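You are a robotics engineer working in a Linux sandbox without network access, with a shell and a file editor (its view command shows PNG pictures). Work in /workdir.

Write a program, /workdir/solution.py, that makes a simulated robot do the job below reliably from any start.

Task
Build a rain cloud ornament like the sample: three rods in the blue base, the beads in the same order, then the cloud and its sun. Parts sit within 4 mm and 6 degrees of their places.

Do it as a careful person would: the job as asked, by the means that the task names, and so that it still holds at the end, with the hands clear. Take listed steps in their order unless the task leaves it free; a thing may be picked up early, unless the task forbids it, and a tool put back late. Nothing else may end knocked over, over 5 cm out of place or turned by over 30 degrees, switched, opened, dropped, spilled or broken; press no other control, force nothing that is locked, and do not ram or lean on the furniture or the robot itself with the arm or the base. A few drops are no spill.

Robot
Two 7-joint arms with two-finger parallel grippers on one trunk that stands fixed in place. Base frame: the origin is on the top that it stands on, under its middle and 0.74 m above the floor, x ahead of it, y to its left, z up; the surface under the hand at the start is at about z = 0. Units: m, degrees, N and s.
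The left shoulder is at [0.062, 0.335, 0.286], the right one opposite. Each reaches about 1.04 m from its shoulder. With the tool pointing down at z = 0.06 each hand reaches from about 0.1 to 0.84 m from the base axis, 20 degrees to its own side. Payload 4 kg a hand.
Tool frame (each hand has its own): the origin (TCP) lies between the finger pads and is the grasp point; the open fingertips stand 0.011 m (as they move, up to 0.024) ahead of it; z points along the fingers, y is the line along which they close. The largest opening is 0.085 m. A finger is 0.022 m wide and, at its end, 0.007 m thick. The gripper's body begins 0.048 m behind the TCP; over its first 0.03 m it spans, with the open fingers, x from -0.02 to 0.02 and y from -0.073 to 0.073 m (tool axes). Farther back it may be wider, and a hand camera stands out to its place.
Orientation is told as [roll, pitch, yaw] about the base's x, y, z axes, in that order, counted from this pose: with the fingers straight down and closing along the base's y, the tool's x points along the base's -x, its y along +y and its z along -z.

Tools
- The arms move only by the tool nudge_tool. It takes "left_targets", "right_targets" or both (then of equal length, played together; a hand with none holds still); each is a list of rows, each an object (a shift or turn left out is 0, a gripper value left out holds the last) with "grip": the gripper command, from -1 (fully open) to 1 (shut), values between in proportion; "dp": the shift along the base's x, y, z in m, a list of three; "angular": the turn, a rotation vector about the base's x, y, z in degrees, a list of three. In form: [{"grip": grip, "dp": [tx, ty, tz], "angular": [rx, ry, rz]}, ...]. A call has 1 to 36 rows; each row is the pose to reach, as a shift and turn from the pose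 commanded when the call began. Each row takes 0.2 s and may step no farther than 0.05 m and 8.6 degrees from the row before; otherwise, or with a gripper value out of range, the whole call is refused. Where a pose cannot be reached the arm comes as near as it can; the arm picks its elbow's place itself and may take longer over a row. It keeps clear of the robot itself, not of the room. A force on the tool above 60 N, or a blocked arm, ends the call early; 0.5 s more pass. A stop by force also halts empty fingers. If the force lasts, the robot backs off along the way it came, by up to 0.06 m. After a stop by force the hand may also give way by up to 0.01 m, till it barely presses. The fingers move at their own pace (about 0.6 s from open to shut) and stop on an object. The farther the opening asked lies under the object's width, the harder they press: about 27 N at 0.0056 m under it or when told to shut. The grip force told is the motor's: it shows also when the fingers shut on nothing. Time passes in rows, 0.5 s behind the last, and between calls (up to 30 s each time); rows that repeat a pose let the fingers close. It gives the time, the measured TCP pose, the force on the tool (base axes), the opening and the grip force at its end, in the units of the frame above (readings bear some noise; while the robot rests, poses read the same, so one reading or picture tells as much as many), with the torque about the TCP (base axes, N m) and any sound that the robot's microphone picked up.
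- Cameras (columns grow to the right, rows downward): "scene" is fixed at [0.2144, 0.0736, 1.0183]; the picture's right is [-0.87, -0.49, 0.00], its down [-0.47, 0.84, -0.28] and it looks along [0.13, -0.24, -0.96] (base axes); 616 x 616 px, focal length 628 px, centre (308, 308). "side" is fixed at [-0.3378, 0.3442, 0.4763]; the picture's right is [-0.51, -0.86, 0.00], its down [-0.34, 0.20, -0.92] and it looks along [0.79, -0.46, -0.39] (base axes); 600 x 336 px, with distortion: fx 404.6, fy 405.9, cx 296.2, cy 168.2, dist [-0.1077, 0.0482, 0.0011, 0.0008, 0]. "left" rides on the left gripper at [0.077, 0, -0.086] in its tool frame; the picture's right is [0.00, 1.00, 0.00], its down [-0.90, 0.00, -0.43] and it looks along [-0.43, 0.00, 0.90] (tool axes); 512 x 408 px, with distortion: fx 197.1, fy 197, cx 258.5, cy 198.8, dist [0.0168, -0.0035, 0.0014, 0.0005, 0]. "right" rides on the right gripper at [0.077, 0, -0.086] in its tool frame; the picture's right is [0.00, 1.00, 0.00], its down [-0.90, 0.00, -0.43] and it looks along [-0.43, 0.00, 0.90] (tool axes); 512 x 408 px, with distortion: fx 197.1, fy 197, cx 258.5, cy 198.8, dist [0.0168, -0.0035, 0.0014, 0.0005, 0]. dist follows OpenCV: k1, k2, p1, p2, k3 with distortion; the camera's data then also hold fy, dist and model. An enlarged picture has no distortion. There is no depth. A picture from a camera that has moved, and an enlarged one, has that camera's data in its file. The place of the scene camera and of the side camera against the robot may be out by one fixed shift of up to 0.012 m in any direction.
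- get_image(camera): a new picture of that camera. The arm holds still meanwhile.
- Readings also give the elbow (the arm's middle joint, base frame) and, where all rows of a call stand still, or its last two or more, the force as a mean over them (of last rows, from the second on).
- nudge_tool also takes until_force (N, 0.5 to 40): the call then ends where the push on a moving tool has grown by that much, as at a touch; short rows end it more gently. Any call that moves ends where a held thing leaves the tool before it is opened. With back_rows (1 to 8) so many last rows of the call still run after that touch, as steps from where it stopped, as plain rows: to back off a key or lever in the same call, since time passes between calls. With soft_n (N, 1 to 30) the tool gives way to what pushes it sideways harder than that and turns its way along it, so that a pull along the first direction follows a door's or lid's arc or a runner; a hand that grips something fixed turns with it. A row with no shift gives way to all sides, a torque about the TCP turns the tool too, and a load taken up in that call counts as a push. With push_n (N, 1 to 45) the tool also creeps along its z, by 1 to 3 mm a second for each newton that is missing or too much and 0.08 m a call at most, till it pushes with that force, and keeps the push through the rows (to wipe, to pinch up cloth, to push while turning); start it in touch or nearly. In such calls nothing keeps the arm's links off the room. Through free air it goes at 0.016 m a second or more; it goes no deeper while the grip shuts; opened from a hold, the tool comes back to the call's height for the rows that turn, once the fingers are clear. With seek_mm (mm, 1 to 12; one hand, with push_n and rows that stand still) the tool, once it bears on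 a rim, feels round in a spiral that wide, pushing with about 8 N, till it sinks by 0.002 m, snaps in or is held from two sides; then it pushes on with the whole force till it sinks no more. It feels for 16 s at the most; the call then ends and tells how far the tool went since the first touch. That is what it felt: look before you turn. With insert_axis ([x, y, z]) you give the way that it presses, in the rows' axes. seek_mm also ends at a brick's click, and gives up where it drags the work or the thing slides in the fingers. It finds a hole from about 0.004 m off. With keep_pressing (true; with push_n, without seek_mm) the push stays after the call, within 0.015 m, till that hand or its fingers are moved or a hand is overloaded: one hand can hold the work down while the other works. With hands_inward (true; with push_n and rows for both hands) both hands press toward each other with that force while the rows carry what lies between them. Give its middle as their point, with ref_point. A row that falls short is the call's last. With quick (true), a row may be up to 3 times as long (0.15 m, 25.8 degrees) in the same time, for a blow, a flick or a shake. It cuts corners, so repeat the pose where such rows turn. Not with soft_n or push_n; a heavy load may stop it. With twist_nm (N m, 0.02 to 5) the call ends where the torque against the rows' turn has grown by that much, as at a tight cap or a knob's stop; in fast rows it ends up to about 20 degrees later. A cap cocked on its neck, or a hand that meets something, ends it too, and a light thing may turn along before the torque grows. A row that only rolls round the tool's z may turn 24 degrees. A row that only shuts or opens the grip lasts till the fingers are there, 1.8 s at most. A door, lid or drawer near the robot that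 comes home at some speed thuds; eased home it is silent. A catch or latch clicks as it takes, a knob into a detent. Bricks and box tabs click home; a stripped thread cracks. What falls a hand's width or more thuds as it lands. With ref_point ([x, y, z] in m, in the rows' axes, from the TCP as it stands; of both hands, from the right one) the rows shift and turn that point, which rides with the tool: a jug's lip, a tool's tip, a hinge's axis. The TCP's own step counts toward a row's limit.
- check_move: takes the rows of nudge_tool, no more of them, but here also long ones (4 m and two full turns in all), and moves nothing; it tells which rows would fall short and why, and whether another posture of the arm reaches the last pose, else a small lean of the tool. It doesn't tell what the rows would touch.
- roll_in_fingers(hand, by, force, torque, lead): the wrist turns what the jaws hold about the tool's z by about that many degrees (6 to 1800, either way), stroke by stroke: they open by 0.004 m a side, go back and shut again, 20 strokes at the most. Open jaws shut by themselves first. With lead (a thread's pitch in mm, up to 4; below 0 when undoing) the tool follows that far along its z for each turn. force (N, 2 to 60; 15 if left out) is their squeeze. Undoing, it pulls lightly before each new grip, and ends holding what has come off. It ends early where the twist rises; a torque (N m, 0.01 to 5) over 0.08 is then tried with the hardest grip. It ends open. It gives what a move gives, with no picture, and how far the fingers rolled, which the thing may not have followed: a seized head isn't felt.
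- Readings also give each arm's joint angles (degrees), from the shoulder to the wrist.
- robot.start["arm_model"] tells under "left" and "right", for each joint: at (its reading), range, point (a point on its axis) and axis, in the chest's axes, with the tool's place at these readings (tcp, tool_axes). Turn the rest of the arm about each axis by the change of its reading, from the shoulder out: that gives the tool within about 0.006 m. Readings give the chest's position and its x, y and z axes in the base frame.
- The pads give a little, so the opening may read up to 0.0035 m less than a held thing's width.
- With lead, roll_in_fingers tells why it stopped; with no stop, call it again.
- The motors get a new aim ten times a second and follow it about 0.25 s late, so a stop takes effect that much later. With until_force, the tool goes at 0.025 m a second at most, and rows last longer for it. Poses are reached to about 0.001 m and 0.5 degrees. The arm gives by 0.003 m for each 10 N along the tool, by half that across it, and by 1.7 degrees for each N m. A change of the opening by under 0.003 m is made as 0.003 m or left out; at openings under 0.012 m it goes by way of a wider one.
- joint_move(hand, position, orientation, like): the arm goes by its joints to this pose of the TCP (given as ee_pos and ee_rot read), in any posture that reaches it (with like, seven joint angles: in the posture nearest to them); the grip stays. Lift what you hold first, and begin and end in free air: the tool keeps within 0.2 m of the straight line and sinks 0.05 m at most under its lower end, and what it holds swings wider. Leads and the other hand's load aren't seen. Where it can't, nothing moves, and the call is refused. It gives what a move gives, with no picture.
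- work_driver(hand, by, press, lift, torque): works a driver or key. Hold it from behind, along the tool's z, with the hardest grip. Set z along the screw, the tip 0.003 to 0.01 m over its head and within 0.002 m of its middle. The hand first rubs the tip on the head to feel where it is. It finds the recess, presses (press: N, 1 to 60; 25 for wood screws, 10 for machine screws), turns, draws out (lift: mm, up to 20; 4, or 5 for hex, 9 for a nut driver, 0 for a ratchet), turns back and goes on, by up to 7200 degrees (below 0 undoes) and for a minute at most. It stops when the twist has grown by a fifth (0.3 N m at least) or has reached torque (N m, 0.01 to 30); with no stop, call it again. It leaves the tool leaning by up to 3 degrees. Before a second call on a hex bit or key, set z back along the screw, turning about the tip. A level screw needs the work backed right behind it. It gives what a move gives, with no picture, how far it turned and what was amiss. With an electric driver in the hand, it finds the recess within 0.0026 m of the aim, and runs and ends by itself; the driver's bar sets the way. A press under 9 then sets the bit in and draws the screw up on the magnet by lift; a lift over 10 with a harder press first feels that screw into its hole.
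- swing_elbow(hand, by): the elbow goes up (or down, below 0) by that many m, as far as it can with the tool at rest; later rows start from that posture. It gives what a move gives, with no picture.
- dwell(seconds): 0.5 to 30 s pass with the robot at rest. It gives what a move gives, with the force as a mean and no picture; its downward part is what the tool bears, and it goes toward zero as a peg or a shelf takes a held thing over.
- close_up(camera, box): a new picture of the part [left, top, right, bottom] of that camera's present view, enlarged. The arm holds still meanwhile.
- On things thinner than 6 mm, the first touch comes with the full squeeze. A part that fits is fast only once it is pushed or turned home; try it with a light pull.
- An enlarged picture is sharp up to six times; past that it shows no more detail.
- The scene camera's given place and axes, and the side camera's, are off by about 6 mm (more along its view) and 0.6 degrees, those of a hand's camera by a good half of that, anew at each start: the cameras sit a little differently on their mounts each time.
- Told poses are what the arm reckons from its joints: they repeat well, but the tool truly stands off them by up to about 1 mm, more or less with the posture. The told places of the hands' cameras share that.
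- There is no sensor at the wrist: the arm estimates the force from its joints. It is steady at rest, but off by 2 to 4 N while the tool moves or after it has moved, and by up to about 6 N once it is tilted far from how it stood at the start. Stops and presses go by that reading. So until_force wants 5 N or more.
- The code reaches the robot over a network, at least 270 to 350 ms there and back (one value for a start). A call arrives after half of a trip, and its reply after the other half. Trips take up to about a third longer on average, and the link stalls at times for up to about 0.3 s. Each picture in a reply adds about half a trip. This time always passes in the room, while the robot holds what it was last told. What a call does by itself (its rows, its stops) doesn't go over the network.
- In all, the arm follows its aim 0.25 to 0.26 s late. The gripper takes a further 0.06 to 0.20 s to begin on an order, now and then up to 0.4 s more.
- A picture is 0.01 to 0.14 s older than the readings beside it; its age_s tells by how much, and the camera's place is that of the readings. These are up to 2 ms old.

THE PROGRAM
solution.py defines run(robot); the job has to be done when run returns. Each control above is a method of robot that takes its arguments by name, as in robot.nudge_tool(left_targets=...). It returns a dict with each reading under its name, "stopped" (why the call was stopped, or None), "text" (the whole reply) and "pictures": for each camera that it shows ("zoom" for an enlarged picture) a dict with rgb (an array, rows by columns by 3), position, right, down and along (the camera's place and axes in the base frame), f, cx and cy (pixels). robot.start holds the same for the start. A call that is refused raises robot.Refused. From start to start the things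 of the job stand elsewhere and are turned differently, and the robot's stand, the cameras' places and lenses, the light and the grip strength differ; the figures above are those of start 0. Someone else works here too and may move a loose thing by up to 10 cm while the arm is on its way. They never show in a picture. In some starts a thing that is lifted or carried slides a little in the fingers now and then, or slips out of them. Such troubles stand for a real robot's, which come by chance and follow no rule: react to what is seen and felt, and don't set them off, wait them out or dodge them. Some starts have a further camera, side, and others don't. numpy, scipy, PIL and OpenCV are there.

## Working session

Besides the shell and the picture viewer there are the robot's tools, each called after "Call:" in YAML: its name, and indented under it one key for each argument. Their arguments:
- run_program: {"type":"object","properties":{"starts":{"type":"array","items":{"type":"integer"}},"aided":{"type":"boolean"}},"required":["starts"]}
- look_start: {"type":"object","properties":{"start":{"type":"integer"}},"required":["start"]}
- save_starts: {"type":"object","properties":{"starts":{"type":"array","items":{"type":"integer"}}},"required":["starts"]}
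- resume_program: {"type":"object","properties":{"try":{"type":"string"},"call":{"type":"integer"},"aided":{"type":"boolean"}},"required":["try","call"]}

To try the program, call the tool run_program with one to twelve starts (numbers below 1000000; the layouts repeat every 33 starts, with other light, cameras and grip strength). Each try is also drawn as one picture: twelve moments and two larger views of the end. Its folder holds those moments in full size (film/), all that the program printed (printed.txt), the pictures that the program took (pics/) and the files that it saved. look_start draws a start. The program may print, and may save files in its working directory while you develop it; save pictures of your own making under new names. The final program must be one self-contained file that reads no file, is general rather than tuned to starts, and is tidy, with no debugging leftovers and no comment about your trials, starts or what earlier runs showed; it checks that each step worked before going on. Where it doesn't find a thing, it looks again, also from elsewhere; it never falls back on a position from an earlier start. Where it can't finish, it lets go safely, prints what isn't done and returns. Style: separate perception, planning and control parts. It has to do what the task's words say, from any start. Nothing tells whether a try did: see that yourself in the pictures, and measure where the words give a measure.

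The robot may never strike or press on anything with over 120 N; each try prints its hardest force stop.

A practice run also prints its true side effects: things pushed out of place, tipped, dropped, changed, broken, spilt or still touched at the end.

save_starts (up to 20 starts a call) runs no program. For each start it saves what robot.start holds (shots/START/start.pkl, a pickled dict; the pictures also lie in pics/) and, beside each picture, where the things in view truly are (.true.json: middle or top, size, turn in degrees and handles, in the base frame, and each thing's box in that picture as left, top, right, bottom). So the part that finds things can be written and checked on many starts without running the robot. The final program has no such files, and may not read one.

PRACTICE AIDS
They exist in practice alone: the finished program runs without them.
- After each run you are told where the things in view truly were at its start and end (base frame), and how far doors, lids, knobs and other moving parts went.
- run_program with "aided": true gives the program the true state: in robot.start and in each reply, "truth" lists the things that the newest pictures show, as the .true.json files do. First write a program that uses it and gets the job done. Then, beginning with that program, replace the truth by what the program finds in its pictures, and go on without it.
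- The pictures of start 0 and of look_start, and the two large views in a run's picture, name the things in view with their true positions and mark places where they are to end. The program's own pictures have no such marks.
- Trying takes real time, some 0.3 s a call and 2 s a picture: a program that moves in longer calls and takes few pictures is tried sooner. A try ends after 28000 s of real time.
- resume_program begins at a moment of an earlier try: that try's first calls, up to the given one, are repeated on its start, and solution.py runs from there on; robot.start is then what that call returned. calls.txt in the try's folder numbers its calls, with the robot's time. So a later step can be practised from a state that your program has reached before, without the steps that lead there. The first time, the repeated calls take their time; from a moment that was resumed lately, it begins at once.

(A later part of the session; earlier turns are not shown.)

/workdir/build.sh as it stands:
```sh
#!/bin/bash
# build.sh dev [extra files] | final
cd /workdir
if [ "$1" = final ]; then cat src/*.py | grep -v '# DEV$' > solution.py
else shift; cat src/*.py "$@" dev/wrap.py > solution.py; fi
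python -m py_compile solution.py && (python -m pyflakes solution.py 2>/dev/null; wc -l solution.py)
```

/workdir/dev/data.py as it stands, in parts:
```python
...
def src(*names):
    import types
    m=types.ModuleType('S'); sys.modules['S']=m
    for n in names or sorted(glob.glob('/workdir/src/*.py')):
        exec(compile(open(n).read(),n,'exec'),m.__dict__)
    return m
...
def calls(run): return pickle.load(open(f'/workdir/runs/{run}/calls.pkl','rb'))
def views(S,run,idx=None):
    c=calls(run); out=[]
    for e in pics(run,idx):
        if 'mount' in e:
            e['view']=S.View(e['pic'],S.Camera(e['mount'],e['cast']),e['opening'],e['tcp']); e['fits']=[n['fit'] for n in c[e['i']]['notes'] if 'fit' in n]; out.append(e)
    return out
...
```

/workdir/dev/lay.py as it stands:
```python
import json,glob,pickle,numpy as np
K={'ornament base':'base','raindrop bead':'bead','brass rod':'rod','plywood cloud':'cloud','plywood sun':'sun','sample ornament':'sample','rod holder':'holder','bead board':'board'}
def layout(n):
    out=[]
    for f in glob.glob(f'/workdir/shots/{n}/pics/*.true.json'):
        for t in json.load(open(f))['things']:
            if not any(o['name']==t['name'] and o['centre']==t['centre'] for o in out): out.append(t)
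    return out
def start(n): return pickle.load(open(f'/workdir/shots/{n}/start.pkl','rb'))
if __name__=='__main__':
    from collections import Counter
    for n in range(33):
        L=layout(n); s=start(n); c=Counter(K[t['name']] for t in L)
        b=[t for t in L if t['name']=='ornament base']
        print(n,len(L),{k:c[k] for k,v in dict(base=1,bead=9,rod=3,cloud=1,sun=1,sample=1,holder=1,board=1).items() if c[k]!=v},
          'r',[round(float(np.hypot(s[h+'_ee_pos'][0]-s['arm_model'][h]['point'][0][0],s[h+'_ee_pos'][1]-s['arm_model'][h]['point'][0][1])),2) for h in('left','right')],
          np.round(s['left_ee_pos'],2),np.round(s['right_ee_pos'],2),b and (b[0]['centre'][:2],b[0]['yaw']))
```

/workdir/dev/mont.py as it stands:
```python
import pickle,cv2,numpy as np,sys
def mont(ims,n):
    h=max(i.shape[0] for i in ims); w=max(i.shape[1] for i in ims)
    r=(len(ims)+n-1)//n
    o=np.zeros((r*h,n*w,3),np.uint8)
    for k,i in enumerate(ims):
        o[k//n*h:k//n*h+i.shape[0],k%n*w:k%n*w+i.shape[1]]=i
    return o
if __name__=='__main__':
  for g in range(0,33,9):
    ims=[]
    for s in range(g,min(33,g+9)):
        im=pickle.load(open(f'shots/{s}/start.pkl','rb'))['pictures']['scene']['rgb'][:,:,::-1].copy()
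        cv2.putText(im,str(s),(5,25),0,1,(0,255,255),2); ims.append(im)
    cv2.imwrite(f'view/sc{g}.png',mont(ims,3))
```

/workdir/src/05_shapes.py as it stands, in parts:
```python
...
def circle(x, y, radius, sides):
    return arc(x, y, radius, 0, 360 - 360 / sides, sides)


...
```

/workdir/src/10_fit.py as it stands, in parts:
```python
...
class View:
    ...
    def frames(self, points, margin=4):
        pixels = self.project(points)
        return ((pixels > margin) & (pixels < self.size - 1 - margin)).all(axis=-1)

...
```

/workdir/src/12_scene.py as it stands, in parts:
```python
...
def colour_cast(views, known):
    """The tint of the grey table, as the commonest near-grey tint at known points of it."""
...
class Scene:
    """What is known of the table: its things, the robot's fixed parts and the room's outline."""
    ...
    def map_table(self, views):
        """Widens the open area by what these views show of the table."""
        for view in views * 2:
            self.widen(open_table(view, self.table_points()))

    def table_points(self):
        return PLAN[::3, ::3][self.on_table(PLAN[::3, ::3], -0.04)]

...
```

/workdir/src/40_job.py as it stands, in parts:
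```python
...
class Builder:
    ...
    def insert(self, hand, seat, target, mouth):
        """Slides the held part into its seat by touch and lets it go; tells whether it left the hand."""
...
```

```bash
cd /workdir && sed -n 1,300p src/40_job.py
```

```text
# ======================================================================================
# The job
# ======================================================================================


class Lookout:
    """Takes the hands' cameras to where they can tell what the scene doesn't know yet."""

    # Azimuths to choose from, and slants, of the looks at a place where something went wrong.
    CLOSE_BY = [((0, 90, 180, 270), 5), ((45, 225), 35), ((135, 315), 35)]
    # High postures (inward pan, stoop, bend, nod, roll): a first round, then views from elsewhere.
    ROUND = [(45, -5, 85, 5), (90, -5, 85, 5), (-10, -5, 85, 12)]
    ELSEWHERE = [(20, 15, 70, 5), (60, 15, 70, 5), (-50, -5, 85, 10), (90, -5, 85, 0, 70), (90, -5, 85, 0, -70),
                 (0, 10, 75, 0, 90), (0, 10, 75, 0, -90), (45, 25, 65, 0, 90), (45, 25, 65, 0, -90)]

    def __init__(self, arms):
        self.arms, self.hands, self.scene = arms, arms.hands, arms.scene
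        self.surveyed = False
        self.letdowns = []  # points at which a close look did not show what was expected
        self.bead_colours = Counter()  # as the sample has them

    def missing(self):
        """The kinds of which fewer things are known than there must be."""
        known = self.scene.things + [hand.load for hand in self.hands if hand.load]
        short = Counter(Scene.COUNTS) - Counter(thing.kind for thing in known)
        short["bead"] += len(self.bead_colours - Counter(thing.colour for thing in known))
        return list(+short)

    def onto(self, view, subject=None):
        """A view in which all known things but its subject may be in the way."""
        loads = [Thing(hand.load.kind, hand.aim @ hand.load.pose) for hand in self.hands if hand.load]
        return view.past([thing for thing in self.scene.things if thing is not subject] + loads)

    def first_survey(self):
        for hand in self.hands:
            seated = self._calibrate(hand)
            self.arms.draw_in(hand)
            if not (self._calibrate(hand) or seated):
                raise Setback(f"the {hand.name} camera doesn't see its fingers")
        for hand in self.hands:
            views = hand.panorama()
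            hand.camera.cast = colour_cast(views, self.scene.table_points())
            self.scan(hand, views)
        for hand in self.hands:
            for form in self.ROUND[1:]:
                self._scan_from(hand, form)
        self.surveyed = True

    @staticmethod
    def _calibrate(hand):
        return hand.opening > WIDE_OPEN - MM and calibrate(hand.view_of(outline_points("fingers", hand.pose), 8 * MM))

    def search(self, needed, around=None):
        """Looks from one place after another until nothing is missing, or at least nothing needed."""
        for azimuths, slant in self.CLOSE_BY:
            if around is not None and self.missing():
                with contextlib.suppress(Setback):
                    hand = self.look_at(around, 0.36, azimuths, slant)
                    self.scan(hand, hand.panorama())
        for forms, sought in ((self.ROUND, Scene.COUNTS), (self.ELSEWHERE, needed)):
            for hand, form in itertools.product(sorted(self.hands, key=lambda h: h.pose[2, 3]), forms):
                if any(kind in sought for kind in self.missing()):
                    self._scan_from(hand, form)

    def _scan_from(self, hand, form):
        joints = high_posture(hand.arm, *form)
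        if self.arms.space(hand).gaps(joints)[0] > 0.015:
            with contextlib.suppress(Setback):
                self.arms.go(hand, joints)
                self.scan(hand, hand.panorama())

    def scan(self, hand, views):
        """Adds the missing things that these views suggest and that an enlarged view confirms."""
        self.scene.map_table(views)
        self.recheck([thing for thing in self.scene.all("bead", *Scene.PATCHES) if thing.seat is None], views)
        for kind in self.missing():
            if kind in Scene.PATCHES:
                self._scan_large(hand, views, kind)
        if self.scene.one("holder") and {"rod", "sun"} & set(self.missing()):
            self._scan_holder(hand, views)
        if "bead" in self.missing():
            self._scan_beads(hand, views)
        for kind in self.missing() if self.surveyed else ():
            if kind in ("rod", "cloud", "sun"):
                self._scan_fallen(hand, views, kind)
        note('scan', hand.name, 'missing', self.missing(), len(self.scene.all('bead')), things=[(t.kind, t.pose, t.colour, t.seat) for t in self.scene.things], open=self.scene.open_points)  # DEV

    def _scan_large(self, hand, views, kind):
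        for rough in self.scene.large_spots(kind, views)[:2]:
            view = hand.view_of(outline_points(kind, rough.pose), 0.015)
            match = locate(SHAPES[kind], [rough.pose, rough.pose @ turn(z=180)], [view], RESTING, 6 * MM, 1.5 * MM)
            note('  large', kind, round(rough.quality, 2), round(match.quality, 2), view.frames(outline_points(kind, match.pose)).mean().round(2), fit=(kind, match.pose))  # DEV
            if match.quality > 0.6 and view.frames(outline_points(kind, match.pose)).mean() > 0.6:
                self.scene.add(Thing(kind, match.pose))
                return

    def _scan_holder(self, hand, views):
        holder = self.scene.one("holder")
        if not any(view.frames(holder.middle) for view in views):
            return
        places = [("rod", holder.pose @ rod) for rod in RODS_IN_HOLDER] + [("sun", holder.pose @ SUN_IN_HOLDER)]
        view = hand.view_of(np.vstack([outline_points(HEADS[kind], pose) for kind, pose in places]), 0.015)
        for kind, pose in places:
            refuted = sum(length(point - pose[:3, 3]) < 0.01 for point in self.letdowns) > 1
            if kind in self.missing() and not refuted and not self.scene.near(pose[:3, 3], [kind], 0.015):
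                match = locate(SHAPES[HEADS[kind]], [pose], [view], Freedom((4, 4, 1), (1, 1, 2)), 6 * MM, 0.7 * MM)
                note('  in holder', kind, round(match.quality, 2), match.count, fit=(HEADS[kind], match.pose))  # DEV
                if match.quality > 0.4:
                    self.scene.add(Thing(kind, pose))

    def _scan_beads(self, hand, views):
        enlarged = []
        for spot in self.scene.round_spots(views)[:14]:
            if not any(self.scene.in_sight(spot, view) for view in views):
                continue
            view = next((view for view in enlarged if view.frames(spot, 45)), None)
            if view is None:
                view = hand.view_of(spot, 0.06)
                enlarged = enlarged[-2:] + [view]
            match = locate_bead(spot, self.scene.floor(spot), [view], 6 * MM, MM)
            bead = Thing("bead", match.pose, bead_colour(match.pose, [view]))
            note('  bead', bead.colour, round(match.quality, 2), bead.middle * 1000, round(bead.lean), fit=('bead', match.pose))  # DEV
            if match.quality > 0.58 and self.scene.in_sight(bead.middle, view):
                self.scene.add(bead)

    def _scan_fallen(self, hand, views, kind):
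        matches = [locate(SHAPES[kind], [rough.pose], [hand.view_of(outline_points(kind, rough.pose), 0.03)],
                          FALLEN, 4 * MM, MM) for rough in self.scene.fallen_spots(kind, views)[:3]]
        for rough in best_first(matches)[:1]:
            points, close = outline_points(kind, rough.pose), []
            face = rough.pose[:3, 1] * np.sign(rough.pose[:3, 1] @ (hand.pose[:3, 3] - points[0]))
            aspect = ([bearing(face)], 40) if kind == "sun" and face[2] < 0.5 else self.CLOSE_BY[0]
            hand = self.look_at(points.mean(axis=0), 0.22, *aspect)
            aside, here = 0.02 * unit(np.cross(rough.pose[:3, 2 if kind == "rod" else 0], UP)), hand.aim
            for side in (1, -1):
                hand.move(shift(*(side * aside)) @ here)
                view = self.onto(hand.view_of(points, 0.03))
                close.append((view.by_tint() if kind == "rod" else view).without_edges(self.scene.things))
            match = pin_down(kind, rough.pose, close)
            note('  fallen', kind, round(rough.quality, 2), round(match.quality, 2), match.count, Thing(kind, match.pose).middle * 1000, round(Thing(kind, match.pose).lean, 1), fit=(kind, match.pose), rough=rough.pose, known=[(t.kind, t.pose) for t in self.scene.things])  # DEV
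            if match.quality > (0.5 if kind == "sun" else 0.6):
                self.scene.add(Thing(kind, match.pose))

    def look_at(self, point, distance, azimuths, slant):
        """Brings an empty hand's camera to face a point; gives that hand."""
        options = [(*plan_look(self.arms.space(hand), hand.posture(), point, distance, azimuths, slant), hand)
                   for hand in self.hands if not hand.load]
        for _, joints, hand in sorted(options, key=lambda option: option[0]):
            if joints is not None:
                with contextlib.suppress(Setback):
                    self.arms.go(hand, joints)
                    return hand
        raise Setback("there is no place to look from")

    def side_views(self, pose, points, distance, sides=(-90, 90)):
        """Yields views of points from either long side of a pose, from one slant after another."""
        for slant, side in itertools.product((50, 35, 62), sides):
            with contextlib.suppress(Setback):
                hand = self.look_at(points.mean(axis=0), distance, [bearing(pose[:3, 0]) + side], slant)
                yield hand.view_of(points, 0.015)

    @staticmethod
    def near_side_first(pose):
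        return (-90, 90) if pose[:3, 1] @ pose[:3, 3] > 0 else (90, -90)

    def read_sample(self):
        """The sample's bead colours, rod by rod from the bottom up, and the side of its lettering."""
        sample = self.scene.one("sample")
        for view in self.side_views(sample.pose, outline_points("sample", sample.pose), 0.3, self.near_side_first(sample.pose)):
            match = locate(SHAPES["sample"], [sample.pose, sample.pose @ turn(z=180)], [view], RESTING, 8 * MM, MM)
            base = match.pose @ BASE_IN_SAMPLE
            order = [[bead_colour(base @ bead_seat(rod, level), [view]) for level in range(3)] for rod in range(3)]
            front = lettered_side(base, [view])
            at_hand = [bead.colour for bead in self.scene.all("bead")]
            plausible = all(sum(order, []).count(colour) >= min(at_hand.count(colour), 3) for colour in at_hand)
            note('sample', round(match.quality, 2), order, front, plausible, fit=('sample', match.pose))  # DEV
            if match.quality > 0.5 and front and plausible:
                sample.pose, self.bead_colours = match.pose, Counter(sum(order, []))
                return order, front
        raise Setback("the sample could not be read")

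    def orient_base(self, front):
        """Turns the base's frame so that its lettering is on the same side as the sample's."""
        base = self.scene.one("base")
        for view in self.side_views(base.pose, outline_points("base", base.pose), 0.27, self.near_side_first(base.pose)):
            self.measure(base, view)
            side = lettered_side(base.pose, [view])
            note('base side', side, bearing(base.pose[:3, 0]))  # DEV
            if side:
                self.scene.update(base, base.pose @ turn(z=0 if side == front else 180))
                return
        raise Setback("the base's lettering could not be seen")

    def measure(self, thing, view):
        """Corrects a thing's pose from a close view; forgets the thing if it is no longer there."""
        view = self.onto(view, thing)
        if thing.kind == "bead":
            match = locate_bead(thing.middle, self.scene.floor(thing.middle), [view], 9 * MM, MM)
        elif thing.kind in HEADS:
            shape = SHAPES[HEADS[thing.kind] if thing.lean < 30 else thing.kind]
            view = view.by_tint() if shape is SHAPES["rod"] else view
            match = locate(shape, [thing.pose], [view], Freedom((9, 9, 0.5), (0.3, 0.3, 3)), 8 * MM, 0.5 * MM)
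        else:
            flips = (0, 180) if thing.kind == "cloud" else (0,)
            guesses = [thing.pose @ turn(z=flip + yaw) for flip in flips for yaw in (0, -1.5, 1.5)]
            match = locate(SHAPES[thing.kind], guesses, [view], RESTING, 8 * MM, MM)
        note('measure', thing, round(match.quality, 2), match.count, (match.pose - thing.pose)[:3, 3] * 1000, 'z', round(match.pose[2, 3] * 1000, 1), 'lean', round(Thing('bead', match.pose).lean), fit=(thing.kind, match.pose))  # DEV
        if match.quality < 0.5:
            self.scene.forget(thing)
            self.letdowns.append(thing.pose[:3, 3])
            raise Setback(f"the {thing} is not where it was")
        self.scene.update(thing, match.pose)
        if thing.kind == "bead":
            thing.colour = bead_colour(match.pose, [view])

    def recheck(self, things, views):
        """Forgets those things that the views show to be gone; gives the poses of those seen well."""
        seen = {}
        for thing in things:
            match = locate(SHAPES[thing.kind], [thing.pose], [self.onto(view, thing) for view in views],
                           Freedom((5, 5, 0.5), (0.1, 0.1, 2)), 6 * MM, 1.5 * MM)
            if match.count > 45: note('  near', thing, round(match.quality, 2), match.count, (match.pose - thing.pose)[:3, 3] * 1000, fit=(thing.kind, match.pose))  # DEV
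            if match.count > 45 and match.quality > 0.55:
                seen[thing] = match.pose
            elif match.count > 45 and match.quality < 0.3:
                self.scene.forget(thing)
        return seen

    def check_around(self, hand, centre):
        """Makes sure that the things near one are where they were, and corrects their poses."""
        near = [thing for thing in self.scene.near(centre.middle, ("bead", *Scene.PATCHES), 0.08) if thing is not centre]
        if near:
            view = hand.view_of(np.vstack([outline_points(thing.kind, thing.pose) for thing in near]), 0.01)
            for thing, pose in self.recheck(near, [view]).items():
                self.scene.update(thing, pose)
        for thing in near:
            if thing not in self.scene.things:
                raise Setback(f"the {thing} is not where it was")

    def measure_load(self, hand):
        """Corrects the pose of a held thing; a rod shows so little that it is seen against two backgrounds."""
        views, here = [], hand.aim
        if hand.load.kind == "rod":
            hand.move(raised(here, 0.025))
            views.append(hand.view_of_load())
            hand.move(here)
        views.append(hand.view_of_load())
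        match = locate_held(hand.load, views)
        note('held', hand.load, round(match.quality, 2), match.count, (match.pose - hand.load.pose)[:3, 3] * 1000, turn_between(hand.load.pose, match.pose), 'w', hand.opening, fit=(hand.load.kind, views[-1].tool @ match.pose), prior=hand.load.pose)  # DEV
        if match.quality > (0.35 if hand.load.kind == "rod" else 0.45):
            hand.load.pose = match.pose

    def measure_mouth(self, hand, seat):
        """The displacement of what a part goes into or onto from where the base alone would have it."""
        base = self.scene.one("base")
        if seat.kind == "rod" or hand.would_see([hand.aim], outline_points("base", base.pose))[0] > 0.2:
            self.measure(base, hand.view_of(outline_points("base", base.pose), 0.012))
        if seat.kind == "rod":
            return np.eye(4)
        if seat.kind == "sun":
            cloud = base.pose @ CLOUD_SEAT
            view = self.onto(hand.view_of(place(cloud, SLOT), 0.035), self.scene.one("cloud"))
            match = locate(SHAPES["cloud"], [cloud], [view], Freedom((4, 4, 0.4), (0.5, 0.3, 2)), 4 * MM, 0.4 * MM)
            note('mouth cloud', round(match.quality, 2), match.count, (inverse(cloud) @ match.pose)[:3, 3] * 1000, turn_between(cloud, match.pose), fit=('cloud', match.pose))  # DEV
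            if match.quality < 0.35:
                raise Setback("the cloud's slot is not to be seen")
            return match.pose @ inverse(cloud)
        rods = [rod.pose for rod in self.scene.fitted()
                if rod.kind == "rod" and (seat.kind == "cloud" or abs(rod.seat[0, 3] - seat.pose[0, 3]) < MM)]
        tips = np.array([place(rod, (0, 0, ROD_LENGTH)) for rod in rods])
        view = hand.view_of(tips, 0.015)
        matches = [locate(SHAPES["rod tip"], [rod], [view], Freedom((3, 3, 0.1), (0.5, 0.5, 0.1)), 3 * MM, 0.3 * MM)
                   for rod in rods]
        offsets = [place(match.pose, (0, 0, ROD_LENGTH)) - tip for match, tip in zip(matches, tips) if match.quality > 0.35]
        for match in matches: note('mouth rod', round(match.quality, 2), match.count, np.array(offsets).ravel() * 1000, fit=('rod tip', match.pose))  # DEV
        return shift(*(np.min(offsets, axis=0) + np.max(offsets, axis=0)) / 2) if offsets else np.eye(4)

    def shows_seated(self, seat, view):
        """Whether a view shows a part of the right kind and colour in a seat."""
        pose = self.scene.one("base").pose @ seat.pose
        shape = SHAPES[HEADS.get(seat.kind, seat.kind)]
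        view = self.onto(view, next((part for part in self.scene.things if part.seat is seat.pose), None))
        match = locate(shape, [pose], [view], Freedom((2, 2, 2), (2, 2, 2)), 4 * MM, 0.6 * MM)
        middle = shape.edges[:, 0].mean(axis=0)
        note('seated?', seat, round(match.quality, 2), match.count, (place(match.pose, middle) - place(pose, middle)) * 1000, turn_between(pose, match.pose), fit=(seat.kind, match.pose))  # DEV
        return (match.quality > 0.42 and length(place(match.pose, middle) - place(pose, middle)) < 4 * MM
                and length(turn_between(pose, match.pose)) < 6
                and (seat.kind != "bead" or bead_colour(match.pose, [view]) == seat.colour))

    def inspect(self, seats):
        """Those of some seats that are seen to be filled, from at most two side views."""
        base, filled = self.scene.one("base"), []
        points = np.vstack([outline_points("base", base.pose)] + [outline_points(s.kind, base.pose @ s.pose) for s in seats])
        for view in itertools.islice(self.side_views(base.pose, points, 0.27, self.near_side_first(base.pose)), 2):
            self.measure(base, view)
            filled += [seat for seat in seats if seat not in filled and self.shows_seated(seat, view)]
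            if len(filled) == len(seats):
                break
```

```bash
cd /workdir && sed -n 301,620p src/40_job.py
```

```text
        return filled


class Builder:
    """Puts the ornament together, part by part."""

    ATTEMPTS = 8
    PROBES = np.vstack([(0, 0), (0, 0), circle(0, 0, 1.5, 5), circle(0, 0, 3.2, 7)]) * MM  # offsets tried at a mouth

    def __init__(self, robot):
        self.hands = [Hand(robot, name) for name in ("left", "right")]
        around = [circle(*hand.arm.shoulder[:2], 0.14, 16) for hand in self.hands]
        around += [circle(*hand.pose[:2, 3], 0.05, 16) for hand in self.hands]
        self.scene = Scene(list(MAST_SOLIDS), np.vstack(around))
        self.arms = Arms(self.hands, self.scene)
        self.lookout = Lookout(self.arms)
        self.front = self.oriented_base = self.origin = None

    def build(self):
        """Does the job; gives a list of what is not done."""
        try:
            self.lookout.first_survey()
            self.lookout.search(Scene.COUNTS)
            if not self.scene.one("sample"):
                raise Setback("the sample was not found")
            order, self.front = self.lookout.read_sample()
        except Setback as setback:
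            return [f"the whole ornament ({setback})"]
        seats = plan_seats(order)
        for number, seat in enumerate(seats):
            trouble = self.fill(seat)
            if trouble:
                return [f"{seat} ({trouble})", *map(str, seats[number + 1:])]
        seats = [seat for seat in seats if seat.kind != "rod"]  # by now the rods show only by what they carry
        try:
            filled = self.lookout.inspect(seats)
        except Setback as setback:
            return [f"the last check ({setback})"]
        return [f"{seat} (not seen in its place)" for seat in seats if seat not in filled]

    def stand_clear(self):
        for hand in self.hands:
            if hand.load:
                self.put_back(hand)
            self.arms.withdraw(hand, 0.3)

    def fill(self, seat):
        """Brings a part to its seat, whatever goes wrong on the way; else gives the last setback."""
        trouble, spot, unsure = None, None, False
        for _ in range(self.ATTEMPTS):
            try:
                hand = next((hand for hand in self.hands if hand.load), None)
                self.find_base(spot)
                if unsure and not hand and self.lookout.inspect([seat]):
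                    return self.record(seat)
                if trouble:
                    self.lookout.search([] if hand or self.scene.loose(seat.kind, seat.colour) else [seat.kind], spot)
                    if not hand and not self.scene.loose(seat.kind, seat.colour):
                        return Setback(f"no {seat} was found")
                    self.find_base(spot)
                unsure = False
                hand = hand or self.fetch(seat)
                unsure = True
                self.fit(hand, seat)
                pose = self.scene.one("base").pose @ seat.pose
                if self.lookout.shows_seated(seat, hand.view_of(outline_points(seat.kind, pose), 0.015)):
                    return self.record(seat)
                raise Setback(f"the {seat} is not seen in its place")
            except Setback as setback:
                note('SETBACK', setback, scene=[(t.kind, t.pose, t.colour, t.seat) for t in self.scene.things])  # DEV
                trouble, spot = setback, min(self.hands, key=lambda hand: hand.pose[2, 3]).pose[:3, 3] * (1, 1, 0)
                self.recover()
        return trouble

    def record(self, seat):
        self.scene.add(Thing(seat.kind, self.scene.one("base").pose @ seat.pose, seat.colour, seat.pose))

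    def recover(self):
        for hand in self.hands:
            if hand.load and not hand.holding():
                hand.load = None
            if hand.pose[2, 3] < 0.2:
                self.arms.withdraw(hand, 0.22)

    def find_base(self, around):
        if not self.scene.one("base"):
            self.lookout.search(["base"], around)
        base = self.scene.one("base")
        if not base:
            raise Setback("the base was not found")
        if base is not self.oriented_base:
            self.lookout.orient_base(self.front)
            self.oriented_base = base

    def choose(self, things, goals, hands, leeway=0.0):
        """The hand and the transfer that bring one of these things to a goal best, or None."""
        for step in (15, 4):
            options = []
            for hand, thing in itertools.product(hands, things):
                plan = plan_transfer(hand.arm, self.arms.room(hand, [thing], leeway), thing, goals, hand.posture(), step)
                options += [(hand, plan)] if plan else []
            if options:
                return min(options, key=lambda option: option[1].cost + 2 * option[0].pose[2, 3])
        return None

    def fetch(self, seat):
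        """Takes a part for a seat in a way that lets it be put there; gives the hand that holds it."""
        for _ in range(6):
            parts = self.scene.loose(seat.kind, seat.colour)
            if not parts:
                raise Setback(f"no {seat} was found")
            parts = [part for part in parts if self.scene.near(part.middle, ["base"], 0.02)] or parts
            goals = seat.goals(self.scene.one("base").pose)
            choice = self.choose(parts, goals, self.hands)
            if not choice:
                self.rearrange(parts, goals)
            elif self.take(*choice, goals):
                return choice[0]
        raise Setback(f"no {seat} can be taken")

    def stopovers(self, part, goals):
        """Goals on the table from which one more transfer would bring a part to one of these goals."""
        found = []
        for pose in free_rests(part.kind, self.scene.room([part]), [hand.arm for hand in self.hands]):
            plans = [plan_transfer(hand.arm, self.arms.room(hand, [part]), Thing(part.kind, pose), goals, hand.posture())
                     for hand in self.hands]
            if any(plans):
                found.append((min(plan.cost for plan in plans if plan), pose))
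        found.sort(key=lambda option: option[0])
        return [goal for cost, pose in found[:6] for goal in resting_goals(part.kind, pose, cost - found[0][0])]

    def rearrange(self, parts, goals):
        """Moves one of these parts to where it is fewer transfers from the goals, or else a bead out of the way."""
        routes = {part: goals for part in parts}
        for part in parts * 2:
            routes[part] = self.stopovers(part, routes[part])
            if self.shift_to(part, routes[part]):
                return
        for bead in self.scene.near(parts[0].middle, ["bead"], 0.15):
            poses = free_rests("bead", self.scene.room(), [hand.arm for hand in self.hands])
            if self.shift_to(bead, [goal for pose in poses for goal in resting_goals("bead", pose, 3 - 3 * pose[2, 2])]):
                return
        self.scene.forget(parts[0])
        raise Setback(f"the {parts[0]} is out of the hands' reach")

    def shift_to(self, thing, goals):
        """Sets about moving a thing to a goal on the table; tells whether there was a way."""
        choice = self.choose([thing], goals, self.hands)
        if choice and self.take(*choice, goals):
            self.set_down(choice[0], goals)
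        return bool(choice)

    def take(self, hand, plan, goals):
        """Looks at a thing from close by and picks it up; tells whether the plan still held."""
        thing, colour, lean = plan.thing, plan.thing.colour, plan.thing.lean
        for _ in range(3):
            note('PLAN', thing, hand.name, round(plan.cost, 1), 'slant', round(angle_between(plan.pick[:3, 2], -UP)), 'open', plan.opening, thing.middle * 1000)  # DEV
            hand.grip(plan.opening)
            self.arms.go_to(hand, raised(plan.pick, PICK_RISE))
            self.lookout.check_around(hand, thing)
            self.lookout.measure(thing, hand.view_of(outline_points(thing.kind, thing.pose), 0.014))
            choice = self.choose([thing], goals, [hand], 0.005)
            if not choice or thing.colour != colour or abs(thing.lean - lean) > 30:
                return False
            plan = choice[1]
            if length(turn_between(hand.aim, plan.pick)) < 8:
                break
        self.scene.forget(thing)
        self.pick_up(hand, plan)
        return True

    def pick_up(self, hand, plan):
        thing, above = plan.thing, raised(plan.pick, PICK_RISE)
        if length(turn_between(hand.aim, above)) >= 8:
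            self.arms.go_to(hand, above)
        approach = straight_line(hand.aim, above) + straight_line(above, raised(plan.pick, 0.036), 0.02)
        free = hand.follow(approach, plan.opening) and hand.feel(raised(plan.pick, 2 * MM * plan.hold.grazing), 4 * MM)
        if free and plan.hold.grazing:
            free = hand.feel(raised(plan.pick, -7 * MM), MM)
        if not free:
            if hand.pose[2, 3] - plan.pick[2, 3] > 2.5 * MM:
                raise Setback(f"the fingers met something on their way to the {thing}")
            advance = fingertip_reach(plan.hold.width) - fingertip_reach(plan.opening)
            hand.move(raised(hand.aim, advance - 0.7 * MM if plan.hold.grazing else MM))
        self.origin = plan.pick @ plan.hold.pose
        felt_floor = plan.hold.grazing and not free and abs(thing.lean - 90) < 2
        grasp = inverse(raised(plan.pick, -0.8 * MM if felt_floor else hand.aim[2, 3] - plan.pick[2, 3])) @ self.origin
        hand.grip(0.0)
        note('grip', hand.opening, (hand.pose - plan.pick)[:3, 3] * 1000)  # DEV
        if abs(hand.opening - plan.hold.width + MM) > 3 * MM:
            hand.grip(plan.opening)
            raise Setback(f"the fingers did not close on the {thing}")
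        hand.load = Thing(thing.kind, grasp, thing.colour)
        if not hand.move(above, 0.02) or not hand.holding():
            raise Setback(f"the {thing} did not come along")

    def plan_release(self, hand, goals):
        """The pose at which the held thing is best let go."""
        for leeway in (0.0, 0.008):
            room = self.arms.room(hand, leeway=leeway)
            target = plan_put(hand.arm, room, hand.load.pose, hand.opening, goals, hand.posture())[1]
            if target is not None:
                return target
        return None

    def let_go(self, hand, rise):
        hand.grip(hand.opening + RELEASE_GAP)
        hand.load = None
        if abs(hand.aim[2, 1]) > 0.7:  # one finger is under the thing
            hand.move(hand.aim @ shift(z=-0.022), 6 * MM)
        hand.move(raised(hand.aim, rise))

    def set_down(self, hand, goals):
        """Stands the held thing on the table and looks at how it came to rest."""
        target = self.plan_release(hand, goals)
        thing = Thing(hand.load.kind, self.origin if target is None else target, hand.load.colour)
        tool = thing.pose @ inverse(hand.load.pose)
        self.arms.go_to(hand, raised(tool, PICK_RISE))
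        if hand.move(raised(tool, 0.036)):
            hand.feel(tool, 3 * MM)
        self.let_go(hand, PICK_RISE)
        self.scene.add(thing)
        self.lookout.measure(thing, hand.view_of(outline_points(thing.kind, thing.pose), 0.014))

    def put_back(self, hand):
        with contextlib.suppress(Setback):
            self.set_down(hand, [])

    def peek(self, hand, seat, target):
        """The tool pose near a seat from which the camera sees both the part and where it goes."""
        base = self.scene.one("base").pose
        over = raised(target, (base @ seat.pose - target)[2, 3] + seat.entry + Seat.HOVER) @ inverse(hand.load.pose)
        offsets = np.vstack([(0, 0)] + [circle(0, 0, radius * MM, 12) for radius in (12, 20, 30, 45, 70, 100, 140)])
        poses = np.array([shift(*offset) @ over for offset in offsets])
        joints = hand.arm.joints(poses)
        gaps = self.arms.space(hand, leeway=0.005).gaps(joints)
        hindrance = np.maximum(8 - gaps / MM, 0) / 4 + np.maximum(-2 - hand.arm.slack(joints), 0)
        hindrance[1:] = np.maximum.accumulate(hindrance[1:].reshape(-1, 12)).ravel()
        scores = (3 * hand.would_see(poses, place(base, seat.mouth())) - length(offsets) / 0.08 - hindrance
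                  + 6 * np.minimum(hand.would_see(poses, outline_points("base", base)), 0.6))
        return poses[scores.argmax()]

    def fit(self, hand, seat):
        """Puts the held part in its seat, feeling around for the mouth if it meets a rim."""
        for probe in self.PROBES[:1] if crosswise(hand.load) else self.PROBES:
            target, mouth = self.line_up(hand, seat)
            if self.insert(hand, seat, shift(*probe) @ target, mouth):
                return
        self.put_back(hand)
        raise Setback(f"the {seat} did not go in")

    def line_up(self, hand, seat):
        """Holds the part over its seat and measures both; gives its pose to be and the mouth's offset."""
        base = self.scene.one("base")
        for attempt in range(4):
            target = self.plan_release(hand, seat.goals(base.pose))
            if target is None:
                self.put_back(hand)
                raise Setback(f"the {seat} can't be brought to its place as it is held")
            pose = self.peek(hand, seat, target)
            if attempt and length(turn_between(hand.aim, pose)) < 8 or attempt == 3:
                return target, mouth
            self.arms.go_to(hand, pose)
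            self.lookout.measure_load(hand)
            if not hand.holding():
                raise Setback(f"the {seat} slipped out")
            mouth = self.lookout.measure_mouth(hand, seat)

    def insert(self, hand, seat, target, mouth):
        """Slides the held part into its seat by touch and lets it go; tells whether it left the hand."""
        lift = target[2, 3] - (self.scene.one("base").pose @ seat.pose)[2, 3]
        grasp = inverse(hand.load.pose)
        entry = mouth @ raised(target, seat.entry - lift) @ grasp
        home = (mouth @ target if seat.kind == "sun" else target) @ grasp
        end = home if seat.kind == "bead" else raised(home, -10 * MM)
        over = raised(entry, max(hand.aim[2, 3] - entry[2, 3], 8 * MM))
        start = raised(hand.aim, over[2, 3] - hand.aim[2, 3])
        free = (hand.follow([start] + straight_line(start, over, 0.015) + [over] + straight_line(over, raised(entry, 5 * MM)))
                and hand.feel(raised(entry, -6 * MM), 1.5 * MM))
        if free and entry[2, 3] - home[2, 3] > 0.02:
            free = hand.feel(raised(home, 5 * MM), 5 * MM)
        free = free and hand.feel(end, 1.5 * MM)
        if entry[2, 3] - hand.pose[2, 3] > 5 * MM and hand.pose[2, 3] - home[2, 3] > 2.5 * MM and hand.holding():
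            free = hand.feel(end, 1.5 * MM, force=18)
        depth = entry[2, 3] - hand.pose[2, 3]
        note('insert', seat, 'lift', round(lift * 1000), 'depth', round(depth * 1000, 1), 'short', round((hand.pose[2, 3] - home[2, 3]) * 1000, 1), free)  # DEV
        if hand.holding() and (depth < min(0.6 * seat.entry, 0.015) or free and seat.kind in ("cloud", "sun")):
            hand.move(raised(hand.aim, max(depth, 0) + Seat.HOVER))
            return False
        self.let_go(hand, max(depth + Seat.HOVER, 0.055))
        return True


def run(robot):
    builder = Builder(robot)
    try:
        left = builder.build()
    finally:
        builder.stand_clear()
    print("Not done: " + ", ".join(left) if left else "The ornament is built.")
```

```bash
cd /workdir && ./build.sh dev && cat dev/mock.py dev/data.py dev/t_open.py; ls runs | tail -40
```

```text
2169 solution.py
import sys,os,time; sys.path.insert(0,'/workdir/dev')
from data import *
import lay
from scipy.spatial.transform import Rotation
S=src(); LOG=[]; S.note=lambda *a,**k:LOG.append(' '.join(map(str,a)))
class Mock:
    class Refused(Exception): pass
    def __init__(s,start):
        s.start=dict(start); s.start.setdefault('stopped',None); s.st={k:v for k,v in s.start.items() if k!='pictures'}; s.width=0; s.deg=0
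    def joint_move(s,hand,position,orientation,like):
        s.deg+=np.abs(np.subtract(like,s.st[hand+'_joint angles'])).max()
        s.st.update({hand+'_ee_pos':position,hand+'_ee_rot':orientation,hand+'_joint angles':like}); return dict(s.st)
    def nudge_tool(s,**a):
        for h in s.hands:
            r=a.get(h.name+'_targets')
            if r:
                p=S.shift(*(h.aim[:3,3]+r[-1]['dp']))@S.turn(*r[-1]['angular'])@S.shift(*-h.aim[:3,3])@h.aim
                s.st[h.name+'_ee_pos']=p[:3,3]; s.st[h.name+'_ee_rot']=Rotation.from_matrix((p@S.TOOL_DOWN)[:3,:3]).as_euler('xyz',degrees=True)
                j=h.arm.joints(p)[0]; j[6]+=360*round((h.joints[4]+h.joints[6]-j[4]-j[6])/360); s.st[h.name+'_joint angles']=j
                if 'grip' in r[0]: s.st[h.name+'_grip_width']=(1-r[0]['grip'])/2*.085 if r[0]['grip']<1 else s.width
        return dict(s.st)
    def get_image(s,camera): return {'pictures':{camera:dict(rgb=np.zeros((408,512,3)),f=197,cx=256,cy=204)}}
def logged(run):
    c=calls(run); ns=[n for x in c for n in x['notes'] if 'things' in n]; n=next((n for n in ns if len(n['things'])==18),ns[-1])
    first=[m for m in ns if not any(t[3] is not None for t in m['things'])][-1]
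    return c[0]['reply'],[S.Thing(*t) for t in n['things']],first['open']
def builder(start,things,open_points):
    r=Mock(start); b=S.Builder(r); r.hands=b.hands; L=b.lookout
    b.scene.things=list(things); b.scene.open_points=open_points
    for h in b.hands: h.view_of=lambda *a:None; b.arms.draw_in(h)
    L.first_survey=lambda:None; L.search=lambda *a:None
    L.read_sample=lambda:([['blue','white','teal'],['teal','blue','white'],['white','teal','blue']],-1)
    L.orient_base=L.measure=L.check_around=L.measure_load=lambda *a:None
    L.measure_mouth=lambda *a:np.eye(4); L.shows_seated=lambda *a:True; L.inspect=lambda s:s
    take=b.take
    def t(hand,plan,goals):
        choose=b.choose
        def ch(*a,**k):
            c=choose(*a,**k)
            if c: r.width=c[1].hold.width-0.001
            return c
        b.choose=ch
        try: return take(hand,plan,goals)
        finally: b.choose=choose
    b.take=t
    def ins(hand,seat,target,mouth): hand.move(target@S.inverse(hand.load.pose)); b.let_go(hand,max(seat.entry+.014-(target-b.scene.one('base').pose@seat.pose)[2,3],.055)); return True
    b.insert=ins
    return b
def plot(scene,name='a',extra=()):
    im=np.full((700,900,3),255,np.uint8); P=lambda p:np.int32(np.c_[450-np.array(p)[:,1]*600,520-np.array(p)[:,0]*600])
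    cv2.polylines(im,[P(scene.open_points)],True,(0,160,0))
    for pose,half,rd in scene.fixed+S.thing_solids(scene.things)+list(extra):
        c=S.place(pose,np.array(list(__import__('itertools').product(*[(-h,h) for h in half]))))[:,:2]
        cv2.polylines(im,[cv2.convexHull(P((c[:,None]+S.circle(0,0,rd,12)).reshape(-1,2)))],True,(0,0,0))
    return im
if __name__=='__main__':
    for d in sorted(sum((glob.glob(f'/workdir/runs/{a}') for a in sys.argv[1:]),[])):
        LOG.clear(); t0=time.time(); b=builder(*logged(os.path.basename(d))); left=b.build()
        print(os.path.basename(d),round(time.time()-t0),left[:1],'picks',sum(l.startswith('grip') for l in LOG),'maxcost',max(float(l.split(' slant')[0].split()[-1]) for l in LOG if l.startswith('PLAN')),sorted({l[:60] for l in LOG if l.startswith(('SETBACK','NO WAY'))})[:3],flush=True)
import pickle,glob,os,cv2,sys,numpy as np,importlib.util
sys.path.insert(0,'/workdir/dev')
from mont import mont
np.set_printoptions(precision=2,suppress=True,linewidth=200)
KN={'ornament base':'base','raindrop bead':'bead','brass rod':'rod','plywood cloud':'cloud','plywood sun':'sun','sample ornament':'sample','rod holder':'holder','bead board':'board'}
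def pics(run,tags=None):
    d=f'/workdir/runs/{run}'; c=pickle.load(open(d+'/calls.pkl','rb'))
    fs=sorted((f for f in glob.glob(d+'/pics/*.png') if not os.path.basename(f).startswith('000')),key=lambda f:int(os.path.basename(f).split('_')[0]))
    out=[]; k=0
    for i,x in enumerate(c[1:],1):
        for name,p in x['reply'].get('pictures',{}).items():
            n={}
            for m in x['notes']: n.update(m)
            if k<len(fs) and (tags is None or n.get('tag') in tags or i in tags):
                p=dict(p,rgb=cv2.imread(fs[k])[:,:,::-1].copy()); out.append(dict(n,i=i,pic=p,truth=x['reply'].get('truth'),file=fs[k]))
            k+=1
    return out
def sheet(items,n,k=1,name='a'):
    ims=[]
    for e in items:
        im,lab=e if isinstance(e,tuple) else (e['pic']['rgb'],f"{e['i']} {e.get('tag','')}")
        im=cv2.resize(np.ascontiguousarray(im[:,:,::-1]),None,fx=k,fy=k,interpolation=cv2.INTER_AREA); cv2.putText(im,lab,(4,14),0,0.45,(0,0,255),1); ims.append(im)
    cv2.imwrite(f'/workdir/view/{name}.png',mont(ims,n))
def src(*names):
    import types
    m=types.ModuleType('S'); sys.modules['S']=m
    for n in names or sorted(glob.glob('/workdir/src/*.py')):
        exec(compile(open(n).read(),n,'exec'),m.__dict__)
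    return m
def overlay(S,view,items,k=1,raw=None):
    im=cv2.resize(np.clip(view.rgb if raw is None else raw,0,255).astype(np.uint8),None,fx=k,fy=k,interpolation=cv2.INTER_CUBIC)
    for shape,pose in items:
        p,d=S.visible_edges(shape,pose,view)
        if not len(p): continue
        px,n,db=S.drawn(view,pose,p,d); m,c=S.nearest_edges(view,px,n,db,2.5)
        for q,mm,cc in zip(px,m,c):
            cv2.circle(im,tuple(int(v) for v in ((q+.5)*k-.5)*8),8,(0,255,0) if cc>.5 and abs(mm)<1.5 else (255,0,0),-1,cv2.LINE_AA,3)
    return im
def tpose(S,t):
    c=t['centre']; return S.shift(c[0],c[1],t['foot_top_z'][0])@S.turn(z=t['yaw'])
def tru(e,kind): return [t for t in e['truth'] if KN[t['name']]==kind]
def refcam(S,s,h):
    x=pickle.load(open('/workdir/dev/mv.pkl','rb'))[s,h]; return S.Camera(S.MOUNT@S.shift(*x[:3]/1000)@S.turn(*x[3:6]),np.zeros(3))
def rect(S,view,pose,u,v,ur,vr,res,step=10,outline=None):
    U,V=np.meshgrid(np.arange(ur[0],ur[1],res),np.arange(vr[1],vr[0],-res))
    im=S.sample_at(view.rgb,view.project(S.place(pose,(U[...,None]*np.array(u)+V[...,None]*np.array(v))/1000))).astype(np.uint8); g=im.copy()
    for a in range(int(np.ceil(ur[0]/step))*step,ur[1],step):
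        x=int(round((a-ur[0])/res)); cv2.line(g,(x,0),(x,9999),(0,255,0),1)
        for i in(im,g): cv2.putText(i,str(a),(x+1,10),0,0.33,(255,0,0),1)
    for a in range(int(np.ceil(vr[0]/step))*step,vr[1],step):
        y=int(round((vr[1]-a)/res)); cv2.line(g,(0,y),(9999,y),(0,255,0),1)
        for i in(im,g): cv2.putText(i,str(a),(1,y-1),0,0.33,(255,0,0),1)
    im=cv2.addWeighted(im,0.78,g,0.22,0)
    if outline is not None:
        for p in outline: cv2.circle(im,(int((p[0]-ur[0])/res*8),int((vr[1]-p[1])/res*8)),8,(255,0,0),-1,cv2.LINE_AA,3)
    return im
def old(run,n):
    import json
    f=glob.glob(f'/workdir/runs/{run}/pics/{n:03d}_*.json')[0]; p=json.load(open(f)); p['rgb']=cv2.imread(f[:-4]+'png')[:,:,::-1].copy(); return p
def calls(run): return pickle.load(open(f'/workdir/runs/{run}/calls.pkl','rb'))
def views(S,run,idx=None):
    c=calls(run); out=[]
    for e in pics(run,idx):
        if 'mount' in e:
            e['view']=S.View(e['pic'],S.Camera(e['mount'],e['cast']),e['opening'],e['tcp']); e['fits']=[n['fit'] for n in c[e['i']]['notes'] if 'fit' in n]; out.append(e)
    return out
def show(S,run,idx,n=3,k=0.8,name='a',plain=False):
    sheet([(overlay(S,e['view'],[] if plain else [(S.SHAPES[a],b) for a,b in e['fits']],1,e['pic']['rgb']),str(e['i'])) for e in views(S,run,idx)],n,k,name)
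def shows(S,pairs,n=3,k=0.8,name='a'):
    sheet([(overlay(S,e['view'],[(S.SHAPES[a],b) for a,b in e['fits']],1,e['pic']['rgb']),f"{run} {e['i']}") for run,idx in pairs for e in views(S,run,idx)],n,k,name)
import sys,time; sys.path.insert(0,'/workdir/dev')
from data import *
S=src(); items=[]; col=S.colours
P=lambda p:np.int32(np.c_[130-np.array(p)[:,1]*135,150-np.array(p)[:,0]*135])
for d in sorted(sum((glob.glob(f'/workdir/runs/{a}*') for a in sys.argv[1:]),[])):
    r=os.path.basename(d); c=calls(r); st=c[0]['reply']; im=np.full((200,260,3),255,np.uint8)
    V=views(S,r,[i for i,x in enumerate(c) if x['name']=='close_up' and x['args']['box'][1]==0 and x['args']['box'][3]==216 and x['args']['box'][0] in(0,240)])
    cast={e['hand']:e['cast'] for e in V}
    for e in V: e['view'].camera.cast=cast[e['hand']]
    cv2.polylines(im,[P([n for x in c for n in x['notes'] if 'open' in n][-1]['open'])],True,(0,0,255))
    for loose,cl in ((0,(0,170,0)),):
        S.colours=(lambda t:dict(grey=np.ones(t.shape[:2],bool))) if loose else col
        sc=S.Scene([],np.vstack([S.circle(.062,s*.335,.14,16) for s in(1,-1)]+[S.circle(*st[h+'_ee_pos'][:2],.05,16) for h in('left','right')]))
        for k in range(0,len(V),2):
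            sc.map_table([e['view'] for e in V[k:k+2]])
            if k==10: cv2.polylines(im,[P(sc.open_points)],True,(255,0,0))
        cv2.polylines(im,[P(sc.open_points)],True,cl)
    items.append((im,r))
sheet(items,6)
010_start2
010_start4
010_start9
011_start14
011_start17
011_start19
011_start2
011_start28
011_start30
011_start32
011_start4
012_start11
012_start12
012_start26
012_start3
012_start5
012_start7
013_start11
013_start5
013_start7
014_start11
014_start12
014_start26
014_start5
015_start11
015_start12
015_start18
015_start26
015_start3
015_start5
016_start16
016_start18
016_start20
016_start21
016_start22
016_start23
016_start24
016_start3
016_start32
016_start7
```

```bash
cd /workdir && cat > dev/t_cast.py <<'E'
import sys,time; sys.path.insert(0,'/workdir/dev')
from data import *
S=src()
for d in sorted(sum((glob.glob(f'/workdir/runs/{a}*') for a in sys.argv[1:]),[])):
    r=os.path.basename(d); c=calls(r); st=c[0]['reply']
    V=views(S,r,[i for i,x in enumerate(c) if x['name']=='close_up' and x['args']['box'][1]==0 and x['args']['box'][3]==216 and x['args']['box'][0] in(0,240)][:12])
    cast={e['hand']:e['cast'] for e in V}
    sc=S.Scene([],np.vstack([S.circle(.062,s*.335,.14,16) for s in(1,-1)]+[S.circle(*st[h+'_ee_pos'][:2],.05,16) for h in('left','right')]))
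    out=[]
    for k in (0,2):
        vs=[e['view'] for e in V[k:k+2]]; cs=S.colour_cast(vs,sc.table_points())
        n=sum(v.frames(sc.table_points()).sum() for v in vs)
        for v in vs: v.camera.cast=cs
        sc.map_table(vs); out.append(f"{n} {cs[::2]} {cast[V[k]['hand']][::2]}")
    print(r,*out,sep=' | ')
E
python dev/t_cast.py 010 011 016
```

```text
010_start1 | 2329 [-0.01 -0.03] [-0.   -0.03] | 2525 [ 0.05 -0.05] [ 0.05 -0.06]
010_start10 | 2115 [-0.03  0.  ] [-0.03  0.  ] | 1997 [ 0.01 -0.02] [ 0.01 -0.03]
010_start15 | 2145 [ 0.03 -0.03] [ 0.03 -0.03] | 2531 [ 0.06 -0.06] [ 0.06 -0.06]
010_start16 | 2302 [-0.02 -0.01] [-0.02 -0.01] | 2732 [-0.01 -0.01] [-0.01 -0.01]
010_start17 | 2353 [-0. -0.] [-0.   -0.01] | 2150 [ 0.05 -0.05] [ 0.05 -0.05]
010_start2 | 2226 [ 0.01 -0.01] [ 0.01 -0.01] | 2673 [ 0.01 -0.02] [ 0.01 -0.03]
010_start4 | 1860 [ 0.04 -0.03] [ 0.04 -0.03] | 2581 [-0.02 -0.  ] [-0.02 -0.01]
010_start9 | 2267 [ 0.03 -0.05] [ 0.03 -0.04] | 2693 [ 0.02 -0.07] [ 0.02 -0.07]
011_start14 | 2185 [ 0.03 -0.05] [ 0.03 -0.06] | 2538 [ 0.03 -0.05] [ 0.03 -0.05]
011_start17 | 2356 [-0. -0.] [-0.   -0.01] | 2145 [ 0.05 -0.05] [ 0.05 -0.05]
011_start19 | 2358 [-0.01 -0.03] [-0.01 -0.03] | 2544 [ 0.01 -0.02] [ 0.01 -0.03]
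011_start2 | 2225 [ 0.01 -0.01] [ 0.01 -0.01] | 2677 [ 0.01 -0.03] [ 0.01 -0.03]
011_start28 | 1735 [ 0.03 -0.04] [ 0.03 -0.05] | 2395 [-0.   -0.01] [ 0.   -0.02]
011_start30 | 2246 [-0.   -0.01] [-0.01 -0.01] | 2686 [ 0.02 -0.06] [ 0.03 -0.07]
011_start32 | 2164 [ 0.01 -0.  ] [ 0.01 -0.01] | 2435 [ 0.01 -0.01] [ 0.01 -0.01]
011_start4 | 1857 [ 0.04 -0.03] [ 0.04 -0.03] | 2603 [-0.02 -0.  ] [-0.02 -0.01]
016_start16 | 2308 [-0.02 -0.01] [-0.02 -0.01] | 2742 [-0.01 -0.01] [-0.01 -0.01]
016_start18 | 1761 [ 0.02 -0.03] [ 0.02 -0.04] | 2253 [ 0.04 -0.04] [ 0.05 -0.05]
016_start20 | 2293 [ 0.03 -0.04] [ 0.03 -0.03] | 2692 [ 0.02 -0.02] [ 0.03 -0.03]
016_start21 | 2203 [0. 0.] [-0.  0.] | 1927 [0.01 0.01] [0.02 0.01]
016_start22 | 1729 [ 0.03 -0.02] [ 0.03 -0.02] | 2229 [ 0.02 -0.05] [ 0.03 -0.06]
016_start23 | 2345 [ 0.04 -0.06] [ 0.04 -0.06] | 2178 [ 0.02 -0.04] [ 0.03 -0.05]
016_start24 | 2144 [ 0.02 -0.04] [ 0.02 -0.04] | 2340 [ 0.07 -0.07] [ 0.07 -0.08]
016_start3 | 1254 [ 0.02 -0.04] [ 0.02 -0.04] | 2516 [ 0.01 -0.04] [ 0.01 -0.04]
016_start32 | 2161 [ 0.01 -0.  ] [ 0.01 -0.01] | 2435 [ 0.01 -0.  ] [ 0.01 -0.01]
016_start7 | 1852 [ 0.01 -0.01] [ 0.   -0.01] | 2310 [-0.01 -0.  ] [-0.01 -0.01]
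```

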